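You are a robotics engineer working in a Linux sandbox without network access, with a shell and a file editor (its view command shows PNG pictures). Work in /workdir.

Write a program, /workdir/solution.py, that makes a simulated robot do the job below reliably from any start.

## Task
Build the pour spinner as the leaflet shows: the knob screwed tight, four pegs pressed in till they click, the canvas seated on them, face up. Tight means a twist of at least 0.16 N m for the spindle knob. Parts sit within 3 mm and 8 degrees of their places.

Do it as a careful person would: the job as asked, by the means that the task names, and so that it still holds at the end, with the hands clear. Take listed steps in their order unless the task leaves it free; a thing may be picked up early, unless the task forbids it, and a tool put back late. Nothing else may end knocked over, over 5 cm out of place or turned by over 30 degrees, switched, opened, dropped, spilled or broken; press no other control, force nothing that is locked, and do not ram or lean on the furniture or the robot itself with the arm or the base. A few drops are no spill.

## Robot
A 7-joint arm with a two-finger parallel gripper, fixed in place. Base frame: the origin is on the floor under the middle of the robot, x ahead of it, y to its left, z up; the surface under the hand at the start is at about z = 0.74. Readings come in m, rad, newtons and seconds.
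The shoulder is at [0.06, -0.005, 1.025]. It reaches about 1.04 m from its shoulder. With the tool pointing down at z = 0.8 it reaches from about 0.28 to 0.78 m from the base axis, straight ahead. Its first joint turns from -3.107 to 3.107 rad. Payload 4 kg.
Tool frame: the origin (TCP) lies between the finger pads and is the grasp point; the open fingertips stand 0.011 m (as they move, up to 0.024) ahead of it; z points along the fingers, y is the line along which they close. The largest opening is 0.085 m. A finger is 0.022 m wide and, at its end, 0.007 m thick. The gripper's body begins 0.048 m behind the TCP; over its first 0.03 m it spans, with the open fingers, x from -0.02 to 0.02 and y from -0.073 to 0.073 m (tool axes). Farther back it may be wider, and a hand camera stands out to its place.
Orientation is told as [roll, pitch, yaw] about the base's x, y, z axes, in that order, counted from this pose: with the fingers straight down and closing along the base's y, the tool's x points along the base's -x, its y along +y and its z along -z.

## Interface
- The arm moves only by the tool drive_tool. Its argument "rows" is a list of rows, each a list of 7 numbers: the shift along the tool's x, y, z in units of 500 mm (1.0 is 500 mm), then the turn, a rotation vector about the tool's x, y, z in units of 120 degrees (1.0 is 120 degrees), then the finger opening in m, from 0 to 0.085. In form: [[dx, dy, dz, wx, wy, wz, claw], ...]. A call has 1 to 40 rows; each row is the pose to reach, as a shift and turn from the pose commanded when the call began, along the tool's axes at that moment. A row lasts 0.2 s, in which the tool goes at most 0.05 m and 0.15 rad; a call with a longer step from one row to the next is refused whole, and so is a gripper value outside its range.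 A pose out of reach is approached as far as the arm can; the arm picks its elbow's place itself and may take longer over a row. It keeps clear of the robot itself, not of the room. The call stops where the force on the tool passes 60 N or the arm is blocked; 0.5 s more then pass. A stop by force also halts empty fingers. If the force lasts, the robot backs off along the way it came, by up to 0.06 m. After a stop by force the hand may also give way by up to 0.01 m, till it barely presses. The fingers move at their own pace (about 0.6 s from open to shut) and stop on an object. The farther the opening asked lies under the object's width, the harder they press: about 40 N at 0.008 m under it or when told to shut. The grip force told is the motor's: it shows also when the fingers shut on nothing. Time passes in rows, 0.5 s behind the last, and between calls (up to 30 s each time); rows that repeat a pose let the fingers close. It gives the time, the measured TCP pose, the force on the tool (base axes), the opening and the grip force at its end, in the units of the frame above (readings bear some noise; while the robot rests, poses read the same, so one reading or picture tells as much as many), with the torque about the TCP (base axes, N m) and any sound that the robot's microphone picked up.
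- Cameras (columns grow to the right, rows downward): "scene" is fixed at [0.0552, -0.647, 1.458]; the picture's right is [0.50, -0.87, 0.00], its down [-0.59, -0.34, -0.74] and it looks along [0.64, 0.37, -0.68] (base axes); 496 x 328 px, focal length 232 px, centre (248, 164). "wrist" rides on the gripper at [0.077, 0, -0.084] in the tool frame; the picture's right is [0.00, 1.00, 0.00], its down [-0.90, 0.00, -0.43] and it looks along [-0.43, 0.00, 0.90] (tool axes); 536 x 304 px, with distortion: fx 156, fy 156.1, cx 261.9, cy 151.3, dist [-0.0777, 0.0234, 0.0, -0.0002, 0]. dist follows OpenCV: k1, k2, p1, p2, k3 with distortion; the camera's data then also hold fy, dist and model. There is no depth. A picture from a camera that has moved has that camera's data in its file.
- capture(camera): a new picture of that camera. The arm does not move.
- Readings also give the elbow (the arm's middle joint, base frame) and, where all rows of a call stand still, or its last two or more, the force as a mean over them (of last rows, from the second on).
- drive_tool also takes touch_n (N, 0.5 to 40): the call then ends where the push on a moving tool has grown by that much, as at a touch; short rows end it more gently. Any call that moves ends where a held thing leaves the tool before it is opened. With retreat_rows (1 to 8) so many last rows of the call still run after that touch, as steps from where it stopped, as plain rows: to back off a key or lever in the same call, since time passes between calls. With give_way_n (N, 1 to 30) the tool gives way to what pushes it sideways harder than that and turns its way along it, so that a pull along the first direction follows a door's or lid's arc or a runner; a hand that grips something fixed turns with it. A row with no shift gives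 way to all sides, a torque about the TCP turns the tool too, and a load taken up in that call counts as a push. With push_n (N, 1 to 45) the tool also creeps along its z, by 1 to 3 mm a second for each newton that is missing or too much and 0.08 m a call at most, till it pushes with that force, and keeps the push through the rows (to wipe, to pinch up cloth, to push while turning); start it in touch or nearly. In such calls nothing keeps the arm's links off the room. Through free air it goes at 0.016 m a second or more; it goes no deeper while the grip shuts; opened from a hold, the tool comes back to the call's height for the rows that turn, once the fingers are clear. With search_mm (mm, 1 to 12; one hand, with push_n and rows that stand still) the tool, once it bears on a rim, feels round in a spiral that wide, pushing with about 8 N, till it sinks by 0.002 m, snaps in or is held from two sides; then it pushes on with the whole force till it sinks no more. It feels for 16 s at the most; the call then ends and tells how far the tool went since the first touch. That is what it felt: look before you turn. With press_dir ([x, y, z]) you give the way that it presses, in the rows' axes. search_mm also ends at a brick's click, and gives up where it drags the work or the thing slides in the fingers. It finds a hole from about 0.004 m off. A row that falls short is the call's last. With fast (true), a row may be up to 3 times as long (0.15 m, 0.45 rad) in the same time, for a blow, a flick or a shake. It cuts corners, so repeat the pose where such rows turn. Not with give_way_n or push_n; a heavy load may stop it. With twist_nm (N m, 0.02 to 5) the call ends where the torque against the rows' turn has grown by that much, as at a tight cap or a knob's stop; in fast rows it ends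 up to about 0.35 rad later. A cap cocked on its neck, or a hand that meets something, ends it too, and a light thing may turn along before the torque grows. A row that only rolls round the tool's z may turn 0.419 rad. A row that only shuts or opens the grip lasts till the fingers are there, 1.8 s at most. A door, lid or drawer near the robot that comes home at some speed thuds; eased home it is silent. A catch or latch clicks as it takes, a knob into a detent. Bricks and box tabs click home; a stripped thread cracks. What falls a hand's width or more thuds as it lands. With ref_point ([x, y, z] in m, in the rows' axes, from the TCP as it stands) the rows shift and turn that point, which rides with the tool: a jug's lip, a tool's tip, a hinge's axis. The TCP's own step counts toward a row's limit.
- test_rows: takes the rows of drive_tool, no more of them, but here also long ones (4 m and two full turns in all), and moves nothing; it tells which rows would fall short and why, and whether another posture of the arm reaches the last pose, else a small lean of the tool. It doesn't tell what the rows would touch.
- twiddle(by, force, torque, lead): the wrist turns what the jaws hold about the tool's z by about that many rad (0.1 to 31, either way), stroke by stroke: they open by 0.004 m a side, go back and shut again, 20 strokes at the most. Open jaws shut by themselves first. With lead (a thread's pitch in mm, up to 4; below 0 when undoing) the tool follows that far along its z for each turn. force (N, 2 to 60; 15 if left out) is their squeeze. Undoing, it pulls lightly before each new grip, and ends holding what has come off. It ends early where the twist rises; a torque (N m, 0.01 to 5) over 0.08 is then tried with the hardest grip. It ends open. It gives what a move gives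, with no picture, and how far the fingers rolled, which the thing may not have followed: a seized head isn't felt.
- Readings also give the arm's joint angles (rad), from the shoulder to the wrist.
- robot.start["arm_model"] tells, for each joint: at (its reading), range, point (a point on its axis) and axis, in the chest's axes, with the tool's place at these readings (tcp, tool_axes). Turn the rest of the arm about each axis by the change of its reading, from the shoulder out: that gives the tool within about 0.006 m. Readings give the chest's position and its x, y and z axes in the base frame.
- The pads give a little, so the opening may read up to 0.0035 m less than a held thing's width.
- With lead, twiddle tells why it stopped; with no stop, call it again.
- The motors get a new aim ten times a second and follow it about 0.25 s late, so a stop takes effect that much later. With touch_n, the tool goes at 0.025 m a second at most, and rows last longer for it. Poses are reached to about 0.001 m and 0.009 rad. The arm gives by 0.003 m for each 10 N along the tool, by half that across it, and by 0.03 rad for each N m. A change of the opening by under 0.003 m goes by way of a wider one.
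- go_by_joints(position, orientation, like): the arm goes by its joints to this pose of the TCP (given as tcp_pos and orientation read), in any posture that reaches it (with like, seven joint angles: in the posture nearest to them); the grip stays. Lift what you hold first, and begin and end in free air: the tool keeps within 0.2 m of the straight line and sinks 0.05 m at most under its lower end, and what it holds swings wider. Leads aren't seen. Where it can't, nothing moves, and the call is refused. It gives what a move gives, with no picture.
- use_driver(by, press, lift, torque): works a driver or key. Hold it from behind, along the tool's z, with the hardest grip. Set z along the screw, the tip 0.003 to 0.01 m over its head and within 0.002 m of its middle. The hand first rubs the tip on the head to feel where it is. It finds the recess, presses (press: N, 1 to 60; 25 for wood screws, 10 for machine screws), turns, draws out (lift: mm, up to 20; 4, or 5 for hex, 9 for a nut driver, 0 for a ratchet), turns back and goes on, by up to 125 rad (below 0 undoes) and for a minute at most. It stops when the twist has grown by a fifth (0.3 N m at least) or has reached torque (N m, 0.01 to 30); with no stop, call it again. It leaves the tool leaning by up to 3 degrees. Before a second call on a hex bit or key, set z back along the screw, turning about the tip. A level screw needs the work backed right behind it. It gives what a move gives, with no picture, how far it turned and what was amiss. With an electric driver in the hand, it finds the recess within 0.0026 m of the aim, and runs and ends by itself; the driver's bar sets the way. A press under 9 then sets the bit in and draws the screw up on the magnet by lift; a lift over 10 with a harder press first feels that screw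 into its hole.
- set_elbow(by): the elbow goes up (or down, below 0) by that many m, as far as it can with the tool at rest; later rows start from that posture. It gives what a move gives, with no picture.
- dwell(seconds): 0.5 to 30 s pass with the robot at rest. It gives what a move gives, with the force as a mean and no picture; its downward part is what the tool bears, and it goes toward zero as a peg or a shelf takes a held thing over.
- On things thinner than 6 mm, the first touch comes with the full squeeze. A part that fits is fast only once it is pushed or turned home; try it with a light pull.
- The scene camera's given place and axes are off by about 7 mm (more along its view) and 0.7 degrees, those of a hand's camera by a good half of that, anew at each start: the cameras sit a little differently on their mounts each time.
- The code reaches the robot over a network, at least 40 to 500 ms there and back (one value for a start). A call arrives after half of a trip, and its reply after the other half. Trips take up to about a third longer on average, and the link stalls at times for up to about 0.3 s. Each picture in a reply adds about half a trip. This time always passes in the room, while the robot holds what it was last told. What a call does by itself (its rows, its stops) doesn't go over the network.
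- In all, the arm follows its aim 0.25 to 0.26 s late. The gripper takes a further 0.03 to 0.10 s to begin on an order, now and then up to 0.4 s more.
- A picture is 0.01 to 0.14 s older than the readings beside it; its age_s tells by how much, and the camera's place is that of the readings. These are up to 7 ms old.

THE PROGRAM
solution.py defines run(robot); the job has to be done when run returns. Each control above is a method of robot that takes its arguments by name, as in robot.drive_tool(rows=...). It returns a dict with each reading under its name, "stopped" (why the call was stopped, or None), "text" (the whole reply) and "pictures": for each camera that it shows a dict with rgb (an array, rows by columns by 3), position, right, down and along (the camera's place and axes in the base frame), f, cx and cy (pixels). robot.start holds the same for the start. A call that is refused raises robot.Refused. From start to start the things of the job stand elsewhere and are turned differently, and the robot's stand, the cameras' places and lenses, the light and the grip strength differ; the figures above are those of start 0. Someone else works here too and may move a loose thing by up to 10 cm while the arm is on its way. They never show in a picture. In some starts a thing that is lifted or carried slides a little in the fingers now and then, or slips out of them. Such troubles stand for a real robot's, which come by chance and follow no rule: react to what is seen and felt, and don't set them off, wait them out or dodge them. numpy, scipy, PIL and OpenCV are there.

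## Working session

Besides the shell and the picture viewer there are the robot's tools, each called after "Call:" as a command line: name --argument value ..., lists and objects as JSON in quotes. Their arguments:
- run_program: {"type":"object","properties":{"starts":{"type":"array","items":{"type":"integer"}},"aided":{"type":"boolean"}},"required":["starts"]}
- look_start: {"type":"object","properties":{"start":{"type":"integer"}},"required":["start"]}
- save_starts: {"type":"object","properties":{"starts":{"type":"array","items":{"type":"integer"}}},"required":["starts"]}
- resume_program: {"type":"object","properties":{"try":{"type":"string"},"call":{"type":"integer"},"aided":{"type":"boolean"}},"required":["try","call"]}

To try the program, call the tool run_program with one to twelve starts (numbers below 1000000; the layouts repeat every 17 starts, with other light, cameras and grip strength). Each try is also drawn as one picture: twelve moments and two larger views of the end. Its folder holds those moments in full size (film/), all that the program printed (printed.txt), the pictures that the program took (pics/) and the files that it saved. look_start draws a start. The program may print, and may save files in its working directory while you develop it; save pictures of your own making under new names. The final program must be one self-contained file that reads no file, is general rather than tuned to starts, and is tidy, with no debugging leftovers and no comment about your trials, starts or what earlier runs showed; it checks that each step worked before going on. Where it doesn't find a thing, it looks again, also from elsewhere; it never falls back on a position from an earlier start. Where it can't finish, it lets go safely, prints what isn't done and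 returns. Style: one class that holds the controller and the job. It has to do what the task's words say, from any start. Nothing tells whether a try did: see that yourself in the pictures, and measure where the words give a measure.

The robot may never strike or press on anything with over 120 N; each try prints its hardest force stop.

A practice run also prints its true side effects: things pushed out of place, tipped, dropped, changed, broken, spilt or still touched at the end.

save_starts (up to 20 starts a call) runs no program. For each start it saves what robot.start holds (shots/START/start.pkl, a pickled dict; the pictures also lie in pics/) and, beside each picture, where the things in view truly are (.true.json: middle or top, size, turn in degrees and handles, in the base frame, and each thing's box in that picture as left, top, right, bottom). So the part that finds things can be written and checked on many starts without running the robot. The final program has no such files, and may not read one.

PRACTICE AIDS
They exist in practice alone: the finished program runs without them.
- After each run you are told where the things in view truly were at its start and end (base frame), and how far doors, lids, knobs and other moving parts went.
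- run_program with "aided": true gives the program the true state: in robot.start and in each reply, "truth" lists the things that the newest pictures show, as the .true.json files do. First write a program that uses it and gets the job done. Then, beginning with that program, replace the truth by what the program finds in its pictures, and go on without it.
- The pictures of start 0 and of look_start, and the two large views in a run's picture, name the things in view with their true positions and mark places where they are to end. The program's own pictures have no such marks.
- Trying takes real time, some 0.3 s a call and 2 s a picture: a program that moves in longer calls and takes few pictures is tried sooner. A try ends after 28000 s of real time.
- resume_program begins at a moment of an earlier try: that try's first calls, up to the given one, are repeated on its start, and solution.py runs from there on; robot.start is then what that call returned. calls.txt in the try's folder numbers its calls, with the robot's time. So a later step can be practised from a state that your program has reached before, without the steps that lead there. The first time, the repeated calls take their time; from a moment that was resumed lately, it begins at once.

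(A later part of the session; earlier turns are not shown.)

```bash
cd /workdir; cp -r src src_v10; grep "seated" runs/041_start190/log.txt runs/041_start201/log.txt | cut -c6-170; sed -n '/== nudge_canvas/,$p' runs/041_start190/log.txt | head -64 | cut -c1-200
```

```text
041_start190/log.txt:  seated False off [-10.1  -7.4   4.7] canvas true [0.611, -0.378, 0.858] err [-1.1 -0.4 -0.4] tilt 6.0/6 yawerr -0.2 
041_start190/log.txt:  seated False off [-5.2 -1.2  5.4] canvas true [0.615, -0.372, 0.858] err [-0.7  0.   0.3] tilt 7.6/8 yawerr 0.1 
041_start190/log.txt:  seated False off [-4.8 -0.7  4.8] canvas true [0.616, -0.371, 0.857] err [-1.2 -0.6  0.7] tilt 7.0/7 yawerr -0.0 
041_start190/log.txt:  seated False off [-4.2  1.   2.2] canvas true [0.617, -0.369, 0.855] err [-1.3 -0.6  0.2] tilt 4.2/4 yawerr 0.0 
041_start190/log.txt:  seated False off [-3.6  0.8  1.9] canvas true [0.617, -0.37, 0.855] err [-0.4  0.2 -0.1] tilt 3.9/4 yawerr -0.5 
041_start190/log.txt:  seated False off [-2.6  3.   1. ] canvas true [0.619, -0.367, 0.854] err [-1.3 -0.5 -0. ] tilt 2.0/2 yawerr 0.4 
041_start190/log.txt:  seated False off [-2.9  0.1  0.8] canvas true [0.618, -0.37, 0.854] err [-0.5 -0.3 -0.2] tilt 2.2/2 yawerr -0.4 
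041_start190/log.txt:  seated False off [-2.7  1.8  1.1] canvas true [0.619, -0.368, 0.853] err [-1.4 -0.6  1.1] tilt 1.7/2 yawerr -0.1 
041_start190/log.txt:  seated True off [-2.4  1.4  0.7] canvas true [0.619, -0.369, 0.853] err [-0.9  0.   0.7] tilt 1.2/1 yawerr 0.2 
041_start190/log.txt:  seated True off [-2.3 -0.2  0.4] canvas true [0.619, -0.37, 0.853] err [-1.  -0.8  0.4] tilt 1.3/1 yawerr 0.2 
041_start190/log.txt:  seated True off [-2.5  0.5  0.7] canvas true [0.619, -0.37, 0.853] err [-0.8 -0.4  0.6] tilt 1.4/1 yawerr -0.0 
041_start190/log.txt:  seated True off [-2.4  0.5  0.5] canvas true [0.619, -0.37, 0.853] err [-1.  -0.1  0.5] tilt 1.2/1 yawerr 0.5 
041_start190/log.txt:  seated True off [-2.2  0.9  0.6] canvas true [0.619, -0.369, 0.853] err [-0.8 -0.7  0.6] tilt 0.7/1 yawerr -0.0 
041_start190/log.txt:  seated True off [-2.2 -0.9  0.4] canvas true [0.619, -0.371, 0.853] err [-0.7 -0.2  0.4] tilt 0.6/1 yawerr 0.4 
041_start190/log.txt:  seated True off [-1.9  1.1  0.6] canvas true [0.62, -0.369, 0.853] err [-1.6 -0.5  0.6] tilt 0.6/0 yawerr -0.1 
041_start190/log.txt:  seated True off [-1.9 -1.4  0.5] canvas true [0.62, -0.372, 0.853] err [-1.3 -0.1  0.5] tilt 0.5/0 yawerr -0.4 
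041_start190/log.txt:  seated True off [-1.9  1.1  0.3] canvas true [0.62, -0.369, 0.853] err [-1.3 -0.3  0.3] tilt 0.5/0 yawerr 0.1 
041_start190/log.txt:  seated True off [-1.9 -0.3  0.3] canvas true [0.62, -0.37, 0.853] err [-1.4 -0.9  0.3] tilt 0.4/0 yawerr 0.3 
041_start190/log.txt:  seated True off [-2.2  0.6  0.5] canvas true [0.619, -0.37, 0.853] err [-0.5 -0.1  0.5] tilt 0.4/0 yawerr 0.1 
041_start190/log.txt:  seated True off [-1.9  0.7  0.3] canvas true [0.62, -0.369, 0.853] err [-1.3 -0.8  0.3] tilt 0.5/0 yawerr 0.3 
041_start190/log.txt:  seated True off [-2.1 -1.7  0.8] canvas true [0.62, -0.372, 0.853] err [-1.4  0.   0.8] tilt 0.5/0 yawerr 0.4 
041_start190/log.txt:  seated True off [-1.6  1.7  0.6] canvas true [0.62, -0.369, 0.853] err [-1.1  0.3  0.6] tilt 0.5/0 yawerr 0.5 
041_start190/log.txt:  seated True off [-1.7 -1.4  0.6] canvas true [0.62, -0.372, 0.853] err [-0.9 -0.2  0.6] tilt 0.5/0 yawerr -0.0 
041_start201/log.txt:  seated True off [ 0.6 -2.6  1.1] canvas true [0.622, -0.323, 0.854] err [0.1 0.3 0.1] tilt 0.3/0 yawerr 0.1 
041_start201/log.txt:  seated True off [1.2 0.4 1.3] canvas true [0.623, -0.319, 0.854] err [-0.3 -0.5  0.3] tilt 0.4/0 yawerr 0.5 
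== nudge_canvas  #301
    #302 drive 12  [0.5375, -0.4448, 0.9119] F [1.0, 0.0, 0.1] [0.02, 0.02, -0.01] w 0.0 t 693.4  
    #303 drive 20 {'touch_n': 3} [0.5377, -0.4442, 0.8729] F [-0.6, 0.3, 0.0] [0.02, 0.02, -0.02] w 0.0 t 698.3  
    #304 drive 1 {'touch_n': 3} [0.5379, -0.4442, 0.8711] F [-0.6, -0.3, -0.8] [-0.03, 0.02, 0.01] w 0.0 t 699.3  
  touch False 
    #305 drive 1  [0.538, -0.4441, 0.871] F [0.0, -1.4, -0.3] [0.02, 0.0, 0.01] w 0.0 t 700.4  
    #306 drive 13 {'touch_n': 2} [0.5536, -0.4314, 0.872] F [-0.2, -0.7, 0.2] [-0.02, 0.0, 0.01] w 0.0 t 703.7 stopped in row 12: the force on the tool changed by as much as was ask 
  touch True 
    #307 drive 2  [0.5385, -0.445, 0.8726] F [0.2, 0.0, -0.3] [0.01, -0.01, 0.03] w 0.0 t 704.9  
    #308 drive 3  [0.5386, -0.4431, 0.912] F [-0.4, 0.5, 0.1] [0.04, 0.0, -0.04] w 0.0 t 706.4  
    #309 drive 12  [0.5952, -0.3537, 0.9623] F [-0.5, 0.0, 0.3] [-0.02, 0.0, 0.01] w 0.0851 t 709.7  
  look v43 #310 
  spindle sup 0.38/883 [ 0.6205 -0.3704] tray true [0.621, -0.37, 0.785] err [-0.5 -0.4  0. ] tilt 0.0/0 
  seated False off [-5.2 -1.2  5.4] canvas true [0.615, -0.372, 0.858] err [-0.7  0.   0.3] tilt 7.6/8 yawerr 0.1 
== nudge_canvas  #310
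    #311 drive 4  [0.5504, -0.2974, 0.9109] F [-0.2, -0.2, 0.4] [0.02, -0.01, 0.02] w 0.0002 t 712.0  
    #312 drive 20 {'touch_n': 3} [0.5524, -0.2985, 0.871] F [-0.1, 0.2, 0.4] [0.01, 0.01, 0.0] w 0.0002 t 716.9  
  touch False 
    #313 drive 1  [0.5523, -0.2969, 0.8727] F [0.0, 0.2, 1.4] [-0.03, 0.01, -0.01] w 0.0002 t 717.9  
    #314 drive 1  [0.552, -0.297, 0.8713] F [-0.3, -0.4, -0.4] [0.01, -0.04, 0.0] w 0.0002 t 718.9  
    #315 drive 8 {'touch_n': 2} [0.5608, -0.3072, 0.8709] F [-1.1, 0.5, 0.6] [-0.01, 0.02, 0.0] w 0.0002 t 721.4  
  touch False 
    #316 drive 2  [0.5515, -0.2972, 0.8722] F [-0.2, -1.1, 0.0] [-0.01, 0.01, 0.02] w 0.0002 t 722.6  
    #317 drive 3  [0.5519, -0.297, 0.9133] F [-0.1, 0.1, 0.8] [-0.04, 0.05, 0.0] w 0.0002 t 724.2  
    #318 drive 13  [0.5461, -0.4404, 0.9114] F [0.8, -0.3, 0.1] [0.01, -0.01, -0.04] w 0.0002 t 727.7  
    #319 drive 20 {'touch_n': 3} [0.545, -0.4409, 0.8717] F [-0.3, -1.3, 0.1] [0.01, -0.01, -0.01] w 0.0002 t 732.6  
  touch False 
    #320 drive 1  [0.545, -0.4407, 0.8712] F [0.9, 0.6, -0.9] [0.02, 0.02, 0.0] w 0.0002 t 733.7  
    #321 drive 1  [0.545, -0.4407, 0.8713] F [0.1, -0.6, -0.2] [0.01, 0.01, -0.02] w 0.0002 t 734.7  
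    #322 drive 1  [0.5464, -0.4402, 0.8723] F [0.2, 0.4, 0.4] [0.0, 0.02, 0.02] w 0.0002 t 735.7  
    #323 drive 1  [0.5452, -0.4409, 0.8714] F [-0.2, -1.2, -0.4] [0.13, -0.03, -0.01] w 0.0002 t 736.9  
    #324 drive 9 {'touch_n': 2} [0.5542, -0.4314, 0.8719] F [0.1, 0.0, 0.0] [0.0, 0.02, 0.02] w 0.0002 t 739.5 stopped in row 9: the force on the tool changed by as much as was aske 
  touch True 
    #325 drive 2  [0.5451, -0.4409, 0.8725] F [-0.2, 0.0, 0.3] [0.0, -0.03, -0.02] w 0.0002 t 740.7  
    #326 drive 3  [0.5451, -0.4397, 0.913] F [0.2, 0.1, -0.4] [-0.03, 0.0, 0.02] w 0.0002 t 742.2  
    #327 drive 12  [0.595, -0.3542, 0.9614] F [0.1, -0.7, -0.2] [-0.03, -0.01, 0.0] w 0.0849 t 745.5  
  look v44 #328 
  spindle sup 0.39/884 [ 0.6206 -0.3705] tray true [0.621, -0.37, 0.785] err [-0.4 -0.5  0. ] tilt 0.0/0 
  seated False off [-4.8 -0.7  4.8] canvas true [0.616, -0.371, 0.857] err [-1.2 -0.6  0.7] tilt 7.0/7 yawerr -0.0 
== nudge_canvas  #328
    #329 drive 4  [0.5523, -0.2978, 0.913] F [-0.1, -0.6, 0.9] [0.04, 0.02, 0.0] w 0.0001 t 747.9  
    #330 drive 20 {'touch_n': 3} [0.5519, -0.2963, 0.872] F [0.6, 0.6, -0.2] [-0.02, -0.02, -0.02] w 0.0001 t 752.7  
    #331 drive 1 {'touch_n': 3} [0.5521, -0.2972, 0.8713] F [0.8, 0.2, 0.1] [0.03, -0.01, 0.0] w 0.0001 t 753.7  
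  touch False 
    #332 drive 1  [0.5515, -0.2966, 0.8719] F [-1.1, 0.2, -0.6] [0.01, -0.04, -0.04] w 0.0001 t 754.7  
    #333 drive 8 {'touch_n': 2} [0.5625, -0.3075, 0.8723] F [-1.0, 0.7, 0.2] [0.02, 0.0, 0.01] w 0.0001 t 757.2  
  touch False 
    #334 drive 2  [0.5514, -0.298, 0.8721] F [-0.1, 0.2, 1.2] [-0.05, -0.01, -0.02] w 0.0001 t 758.6  
    #335 drive 3  [0.5517, -0.2969, 0.9124] F [-0.8, 0.1, 0.8] [0.01, 0.04, 0.0] w 0.0001 t 760.0  
    #336 drive 13  [0.5475, -0.4389, 0.9125] F [0.2, -0.6, 0.2] [0.0, 0.0, -0.02] w 0.0001 t 763.6  
    #337 drive 20 {'touch_n': 3} [0.5457, -0.4409, 0.8739] F [1.1, 1.1, 0.2] [0.0, 0.03, -0.01] w 0.0001 t 768.5  
    #338 drive 1 {'touch_n': 3} [0.5464, -0.44, 0.8715] F [-0.7, -0.4, -0.1] [0.06, 0.01, -0.04] w 0.0001 t 769.5  
  touch False 
    #339 drive 1  [0.5464, -0.4399, 0.8717] F [0.7, 0.2, -0.2] [-0.01, 0.03, 0.0] w 0.0001 t 770.6  
    #340 drive 8 {'touch_n': 2} [0.5572, -0.43, 0.8723] F [0.1, 0.1, 0.3] [-0.01, 0.0, 0.01] w 0.0001 t 773.5 stopped in row 8: the force on the tool changed by as much as was aske 
  touch True 
    #341 drive 2  [0.5463, -0.4396, 0.8726] F [1.0, 0.7, 0.5] [-0.01, -0.02, 0.01] w 0.0001 t 774.7  
    #342 drive 3  [0.5463, -0.4399, 0.9119] F [0.4, -0.4, -0.7] [0.01, 0.01, 0.01] w 0.0001 t 776.1  
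    #343 drive 12  [0.5952, -0.3537, 0.9617] F [0.0, 0.0, 0.6] [0.0, -0.02, -0.01] w 0.0852 t 779.5  
  look v45 #344 
  spindle sup 0.38/883 [ 0.6205 -0.3705] tray true [0.621, -0.37, 0.785] err [-0.5 -0.5  0. ] tilt 0.0/0 
  seated False off [-4.2  1.   2.2] canvas true [0.617, -0.369, 0.855] err [-1.3 -0.6  0.2] tilt 4.2/4 yawerr 0.0 
== nudge_canvas  #344
    #345 drive 4  [0.5499, -0.2964, 0.9123] F [0.2, -0.1, 0.6] [-0.01, 0.04, 0.02] w 0.0 t 781.8  
```

```bash
cd /workdir; sed -n '/== stack bearing/,/== stack blue/p' runs/041_start174/log.txt | grep -v "drive 1  " | sed -E "s/'press_dir': \[[^]]*\], //" | cut -c1-260 | head -120
```

```text
== stack bearing #22
  grip bearing direct True cost 0.63 lean 24 open 0.052 posture [ 0.66  0.65 -0.21] 
    #23 drive 20  [0.7913, 0.0645, 0.9615] F [0.1, 0.7, 0.0]  w 0.0523 t 52.6  
    #24 drive 5  [0.8118, 0.093, 0.8239] F [-0.1, -0.5, 0.3]  w 0.0523 t 54.5  
  look v12 #25 
  confirm True sup 0.94/251 bearing true [0.84, 0.095, 0.745] err [-1.  -0.3  0.5] tilt 0.0/0 
    #30 drive 13 {'touch_n': 4} [0.8328, 0.0948, 0.7681] F [-0.3, -0.5, 0.0] [-0.01, 0.0, -0.02] w 0.0521 t 62.9  
  touch False 
    #33 drive 3  [0.833, 0.0948, 0.8063] F [-0.7, -0.6, -1.9]  w 0.0346 t 66.7  
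  grasp True w 0.0346 
    #34 drive 14  [0.6176, -0.3177, 0.8713] F [0.3, -0.2, -0.9]  w 0.0346 t 70.5  
  look v13 #35 
  prior         [-6.5  0.  27.7] bearing true [0.624, -0.32, 0.849] err [-1.2  1.1 -0.6] tilt 0.4/0
  in hand sup 0.72/360 [-6.6  0.7 28.2] bearing true [0.624, -0.32, 0.849] err [-1.3  0.4 -1.1] tilt 0.4/0 
  spindle sup 0.59/611 [ 0.6198 -0.3202] tray true [0.621, -0.32, 0.785] err [-1.2 -0.2  0. ] tilt 0.0/0 
    #40 drive 20 {'touch_n': 5} [0.6152, -0.3188, 0.8469] F [-0.4, -0.1, -0.7] [-0.03, 0.01, 0.01] w 0.0346 t 78.5 stopped in row 12: the force on the tool changed by as much as was ask 
  touch True z 0.0780 
    #41 drive 2 {'push_n': 6, 'search_mm': 3} [0.6135, -0.3177, 0.7979] F [-0.3, 0.2, 0.7]  w 0.0346 t 85.0 stopped in row 2: it sank and bears again, or is held from two sides;  {'the tool went since the first touch': [-0.0004, 0.0002, -0.038]}
  feel True clicks 0 z 0.0291 
    #43 drive 3  [0.5936, -0.3133, 0.8419] F [0.1, 1.3, -0.6]  w 0.0466 t 87.7  
  let go tilt 0 
    #44 drive 5  [0.5943, -0.3057, 0.8567] F [-1.2, 0.1, 0.3]  w 0.085 t 89.7  
  look v14 #45 
  spindle sup 0.58/675 [ 0.6205 -0.3206] tray true [0.621, -0.32, 0.785] err [-0.5 -0.6  0. ] tilt 0.0/0 
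  height 1.5 bearing true [0.621, -0.32, 0.775] err [-0.5 -0.6  0.5] tilt 0.0/0 
== stack hub #45
  grip hub direct True cost 0.00 lean 0 open 0.070 posture [ 0.61  0.94 -0.05] 
    #46 drive 6  [0.652, -0.1297, 0.8238] F [-0.9, 0.3, -0.5]  w 0.0703 t 92.9  
  look v15 #47 
  confirm True sup 0.74/243 hub true [0.653, -0.128, 0.747] err [-1.2 -0.2  0. ] tilt 0.0/0 
    #50 drive 13 {'touch_n': 4} [0.6519, -0.127, 0.7621] F [-0.3, -0.1, 0.2] [-0.02, -0.03, 0.04] w 0.0703 t 99.1  
  touch False 
    #53 drive 3  [0.6512, -0.128, 0.8022] F [0.2, -0.1, -1.0]  w 0.0495 t 103.9  
  grasp True w 0.0495 
    #54 drive 9  [0.62, -0.3235, 0.8658] F [-0.1, 0.5, -0.3]  w 0.0495 t 106.9  
  look v16 #55 
  prior         [ 0.  -0.  22.2] hub true [0.621, -0.324, 0.851] err [-0.9  0.5 -0.9] tilt 0.3/0
  in hand sup 0.58/237 [ 0.   0.5 18.7] hub true [0.621, -0.324, 0.851] err [-1.2  0.1  2.6] tilt 0.3/0 
  spindle sup 0.66/792 [ 0.6197 -0.3206] tray true [0.621, -0.32, 0.785] err [-1.3 -0.6  0. ] tilt 0.0/0 
    #59 drive 20 {'touch_n': 5} [0.6204, -0.3191, 0.8394] F [-0.3, 0.3, -0.5] [0.01, 0.02, -0.01] w 0.0495 t 113.5 stopped in row 10: the force on the tool changed by as much as was ask 
  touch True z 0.0802 
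    #60 drive 2 {'push_n': 6, 'search_mm': 3} [0.6197, -0.319, 0.8036] F [0.1, -0.8, 0.1]  w 0.0495 t 123.2 stopped in row 2: it sank and bears again, or is held from two sides;  {'the tool went since the first touch': [-0.0007, 0.0004, 0.0002]}
  feel True clicks 0 z 0.0444 
    #61 drive 2 {'push_n': 6, 'search_mm': 3} [0.6196, -0.3191, 0.8034] F [2.3, -1.0, -0.3]  w 0.0495 t 135.0 stopped in row 2: it sank and bears again, or is held from two sides;  {'the tool went since the first touch': [0.0001, 0.0002, 0.0]}
  feel True clicks 0 z 0.0442 
    #62 drive 2 {'push_n': 6, 'search_mm': 3} [0.6195, -0.3193, 0.8034] F [0.1, -1.2, 0.3]  w 0.0495 t 145.7 stopped in row 2: it sank and bears again, or is held from two sides;  {'the tool went since the first touch': [-0.0002, -0.0002, 0.0]}
  feel True clicks 0 z 0.0442 
    #63 drive 4  [0.6177, -0.3184, 0.8647] F [-0.4, 0.7, -0.7]  w 0.0495 t 147.3  
    #64 drive 2  [0.6208, -0.3193, 0.8648] F [0.8, 0.7, -0.4]  w 0.0495 t 148.7  
  look v17 #65 
  prior         [ 0.7  1.  18.7] hub true [0.622, -0.32, 0.849] err [-1.1 -0.7  3.6] tilt 0.3/0
  in hand sup 0.55/237 [ 0.6  1.  18.2] hub true [0.622, -0.32, 0.849] err [-1.  -0.6  4.1] tilt 0.2/0 
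  spindle sup 0.64/788 [ 0.6199 -0.3202] tray true [0.621, -0.32, 0.785] err [-1.1 -0.2  0. ] tilt 0.0/0 
    #69 drive 20 {'touch_n': 5} [0.6202, -0.3198, 0.8146] F [-1.3, 3.1, 0.6] [0.06, 0.02, -0.01] w 0.0495 t 157.4  
    #70 drive 10 {'touch_n': 5} [0.6199, -0.3201, 0.8036] F [1.6, 1.4, 0.8] [0.04, 0.01, 0.02] w 0.0495 t 160.1 stopped in row 9: the force on the tool changed by as much as was aske 
  touch True z 0.0449 
    #71 drive 2 {'push_n': 6, 'search_mm': 3} [0.6196, -0.3197, 0.8037] F [1.1, 0.6, 0.0]  w 0.0495 t 169.5 stopped in row 2: it sank and bears again, or is held from two sides;  {'the tool went since the first touch': [-0.0003, 0.0004, 0.0001]}
  feel True clicks 0 z 0.0450 
    #72 drive 2 {'push_n': 6, 'search_mm': 3} [0.6195, -0.3196, 0.8036] F [3.2, -2.2, 1.4]  w 0.0495 t 187.0  {'the tool went since the first touch': [-0.0001, 0.0002, 0.0]}
  feel False clicks 0 z 0.0449 
    #73 drive 2 {'push_n': 6, 'search_mm': 3} [0.6197, -0.3192, 0.8034] F [8.1, -3.5, 3.2]  w 0.0495 t 204.2  {'the tool went since the first touch': [0.0, 0.0001, 0.0]}
  feel False clicks 0 z 0.0447 
    #74 drive 4  [0.6137, -0.3176, 0.8584] F [0.3, 0.0, -0.8]  w 0.0495 t 205.9  
    #75 drive 2  [0.6186, -0.3184, 0.8617] F [-0.6, 1.5, 0.6]  w 0.0495 t 207.2  
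  look v18 #76 
  prior         [ 0.5  0.7 18.2] hub true [0.62, -0.319, 0.846] err [-1.3 -0.4  4. ] tilt 0.2/0
  in hand sup 0.53/239 [ 0.5  0.9 17.9] hub true [0.62, -0.319, 0.846] err [-1.3 -0.5  4.3] tilt 0.4/0 
  spindle sup 0.65/789 [ 0.6183 -0.32  ] tray true [0.62, -0.319, 0.785] err [-1.7 -1.   0. ] tilt 0.0/0 
    #80 drive 20 {'touch_n': 5} [0.6181, -0.3188, 0.8131] F [2.1, 0.5, 0.0] [0.0, -0.02, -0.04] w 0.0495 t 216.0  
    #81 drive 10 {'touch_n': 5} [0.618, -0.3186, 0.8035] F [0.2, 0.0, 0.6] [0.0, 0.0, 0.02] w 0.0495 t 218.6 stopped in row 9: the force on the tool changed by as much as was aske 
  touch True z 0.0451 
    #82 drive 2 {'push_n': 6, 'search_mm': 3} [0.6178, -0.3185, 0.8035] F [0.9, -0.5, 1.8]  w 0.0495 t 228.5 stopped in row 2: it sank and bears again, or is held from two sides;  {'the tool went since the first touch': [-0.0002, 0.0002, 0.0001]}
  feel True clicks 0 z 0.0451 
    #83 drive 2 {'push_n': 6, 'search_mm': 3} [0.618, -0.319, 0.8035] F [-0.4, -0.4, 1.3]  w 0.0495 t 237.9 stopped in row 2: it sank and bears again, or is held from two sides;  {'the tool went since the first touch': [0.0002, -0.0005, 0.0]}
  feel True clicks 0 z 0.0451 
    #84 drive 2 {'push_n': 6, 'search_mm': 3} [0.6181, -0.3191, 0.8035] F [0.0, 0.2, 0.6]  w 0.0495 t 248.0 stopped in row 2: it sank and bears again, or is held from two sides;  {'the tool went since the first touch': [-0.0002, 0.0, 0.0001]}
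  feel True clicks 0 z 0.0451 
    #85 drive 3  [0.6187, -0.321, 0.8631] F [0.2, 0.7, -1.1]  w 0.0495 t 249.5  
    #86 drive 2  [0.6181, -0.3194, 0.8626] F [0.0, -1.0, 0.0]  w 0.0495 t 250.8  
  look v19 #87 
  prior         [ 0.6  0.8 17.9] hub true [0.619, -0.32, 0.848] err [-0.7 -0.5  3.2] tilt 0.1/0
  in hand sup 0.52/240 [ 0.6  0.8 17.5] hub true [0.619, -0.32, 0.848] err [-0.7 -0.5  3.6] tilt 0.1/0 
  spindle sup 0.66/786 [ 0.6184 -0.3197] tray true [0.62, -0.319, 0.785] err [-1.6 -0.7  0. ] tilt 0.0/0 
    #92 drive 20 {'touch_n': 5} [0.6181, -0.3189, 0.8128] F [2.1, 0.2, -0.8] [-0.01, -0.02, -0.06] w 0.0495 t 260.4  
    #93 drive 10 {'touch_n': 5} [0.6182, -0.3187, 0.8036] F [1.9, 0.0, 0.5] [0.01, 0.02, -0.01] w 0.0495 t 263.1 stopped in row 9: the force on the tool changed by as much as was aske 
  touch True z 0.0456 
    #94 drive 2 {'push_n': 6, 'search_mm': 3} [0.6186, -0.3183, 0.8035] F [-0.3, -0.7, -0.3]  w 0.0495 t 275.4 stopped in row 2: it sank and bears again, or is held from two sides;  {'the tool went since the first touch': [0.0004, 0.0004, 0.0]}
  feel True clicks 0 z 0.0455 
    #95 drive 2 {'push_n': 6, 'search_mm': 3} [0.6182, -0.3186, 0.8035] F [-0.2, -0.4, 0.0]  w 0.0495 t 292.2 stopped in row 2: it sank and bears again, or is held from two sides;  {'the tool went since the first touch': [-0.0005, -0.0003, 0.0]}
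  feel True clicks 0 z 0.0455 
    #96 drive 2 {'push_n': 6, 'search_mm': 3} [0.6181, -0.3187, 0.8036] F [0.9, -0.1, 0.7]  w 0.0495 t 309.2 stopped in row 2: it sank and bears again, or is held from two sides;  {'the tool went since the first touch': [-0.0001, 0.0, 0.0]}
  feel True clicks 0 z 0.0456 
    #97 drive 3  [0.618, -0.3176, 0.8633] F [-0.3, 1.0, -0.7]  w 0.0495 t 310.7  
PRINT the hub did not go onto the spindle; trying again
== put_down  #97
    #98 drive 15  [0.4684, 0.0884, 0.7856] F [0.2, 0.1, 1.0]  w 0.0495 t 315.1  
    #99 drive 18 {'touch_n': 2} [0.4684, 0.0906, 0.7626] F [-0.3, 0.1, 0.3] [-0.03, -0.01, -0.01] w 0.0495 t 318.4 stopped in row 12: the force on the tool changed by as much as was ask 
  touch True z 0.0046 
    #101 drive 3  [0.4689, 0.092, 0.8113] F [-0.4, 0.6, -0.2]  w 0.0615 t 321.2  
  let go tilt 1 
== stack hub #101
== search hub #101
    #102 drive 5  [0.4388, 0.0821, 0.9432] F [0.1, 0.3, 0.4]  w 0.0853 t 323.1  
  look v20 #103 
    #104 drive 10  [0.461, 0.0618, 0.9406] F [0.0, 0.1, 0.0]  w 0.0853 t 326.5  
  look v21 #105 
  fallen hub S 0.56 floor 0.000 hub true [0.469, 0.091, 0.747] err [-0.1 -0.4  0. ] tilt 0.0/0 [3s]
  grip hub direct True cost 0.00 lean 0 open 0.070 posture [0.42 0.5  0.04] 
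    #106 drive 11  [0.4686, 0.0897, 0.8225] F [-0.5, -1.0, 0.3]  w 0.0703 t 333.5  
  look v22 #107 
  confirm True sup 0.82/244 hub true [0.469, 0.091, 0.747] err [-1.  -0.9  0. ] tilt 0.0/0 
    #111 drive 13 {'touch_n': 4} [0.4678, 0.0899, 0.762] F [-0.7, 0.2, 0.5] [0.03, -0.07, 0.0] w 0.0703 t 340.8  
  touch False 
    #114 drive 3  [0.4681, 0.0887, 0.8038] F [0.6, -0.8, -0.1]  w 0.0518 t 345.1  
  grasp True w 0.0518 
    #115 drive 15  [0.6192, -0.3182, 0.8643] F [-0.8, 0.2, -0.6]  w 0.0518 t 349.2  
  look v23 #116 
  prior         [-0.1 -0.  22. ] hub true [0.62, -0.318, 0.849] err [-0.9 -0.2 -0.2] tilt 0.1/0
  in hand sup 0.63/256 [-0.1  0.  21. ] hub true [0.62, -0.318, 0.849] err [-1.  -0.2  0.8] tilt 0.1/0 
  spindle sup 0.67/795 [ 0.6184 -0.3198] tray true [0.62, -0.319, 0.785] err [-1.6 -0.8  0. ] tilt 0.0/0 
```

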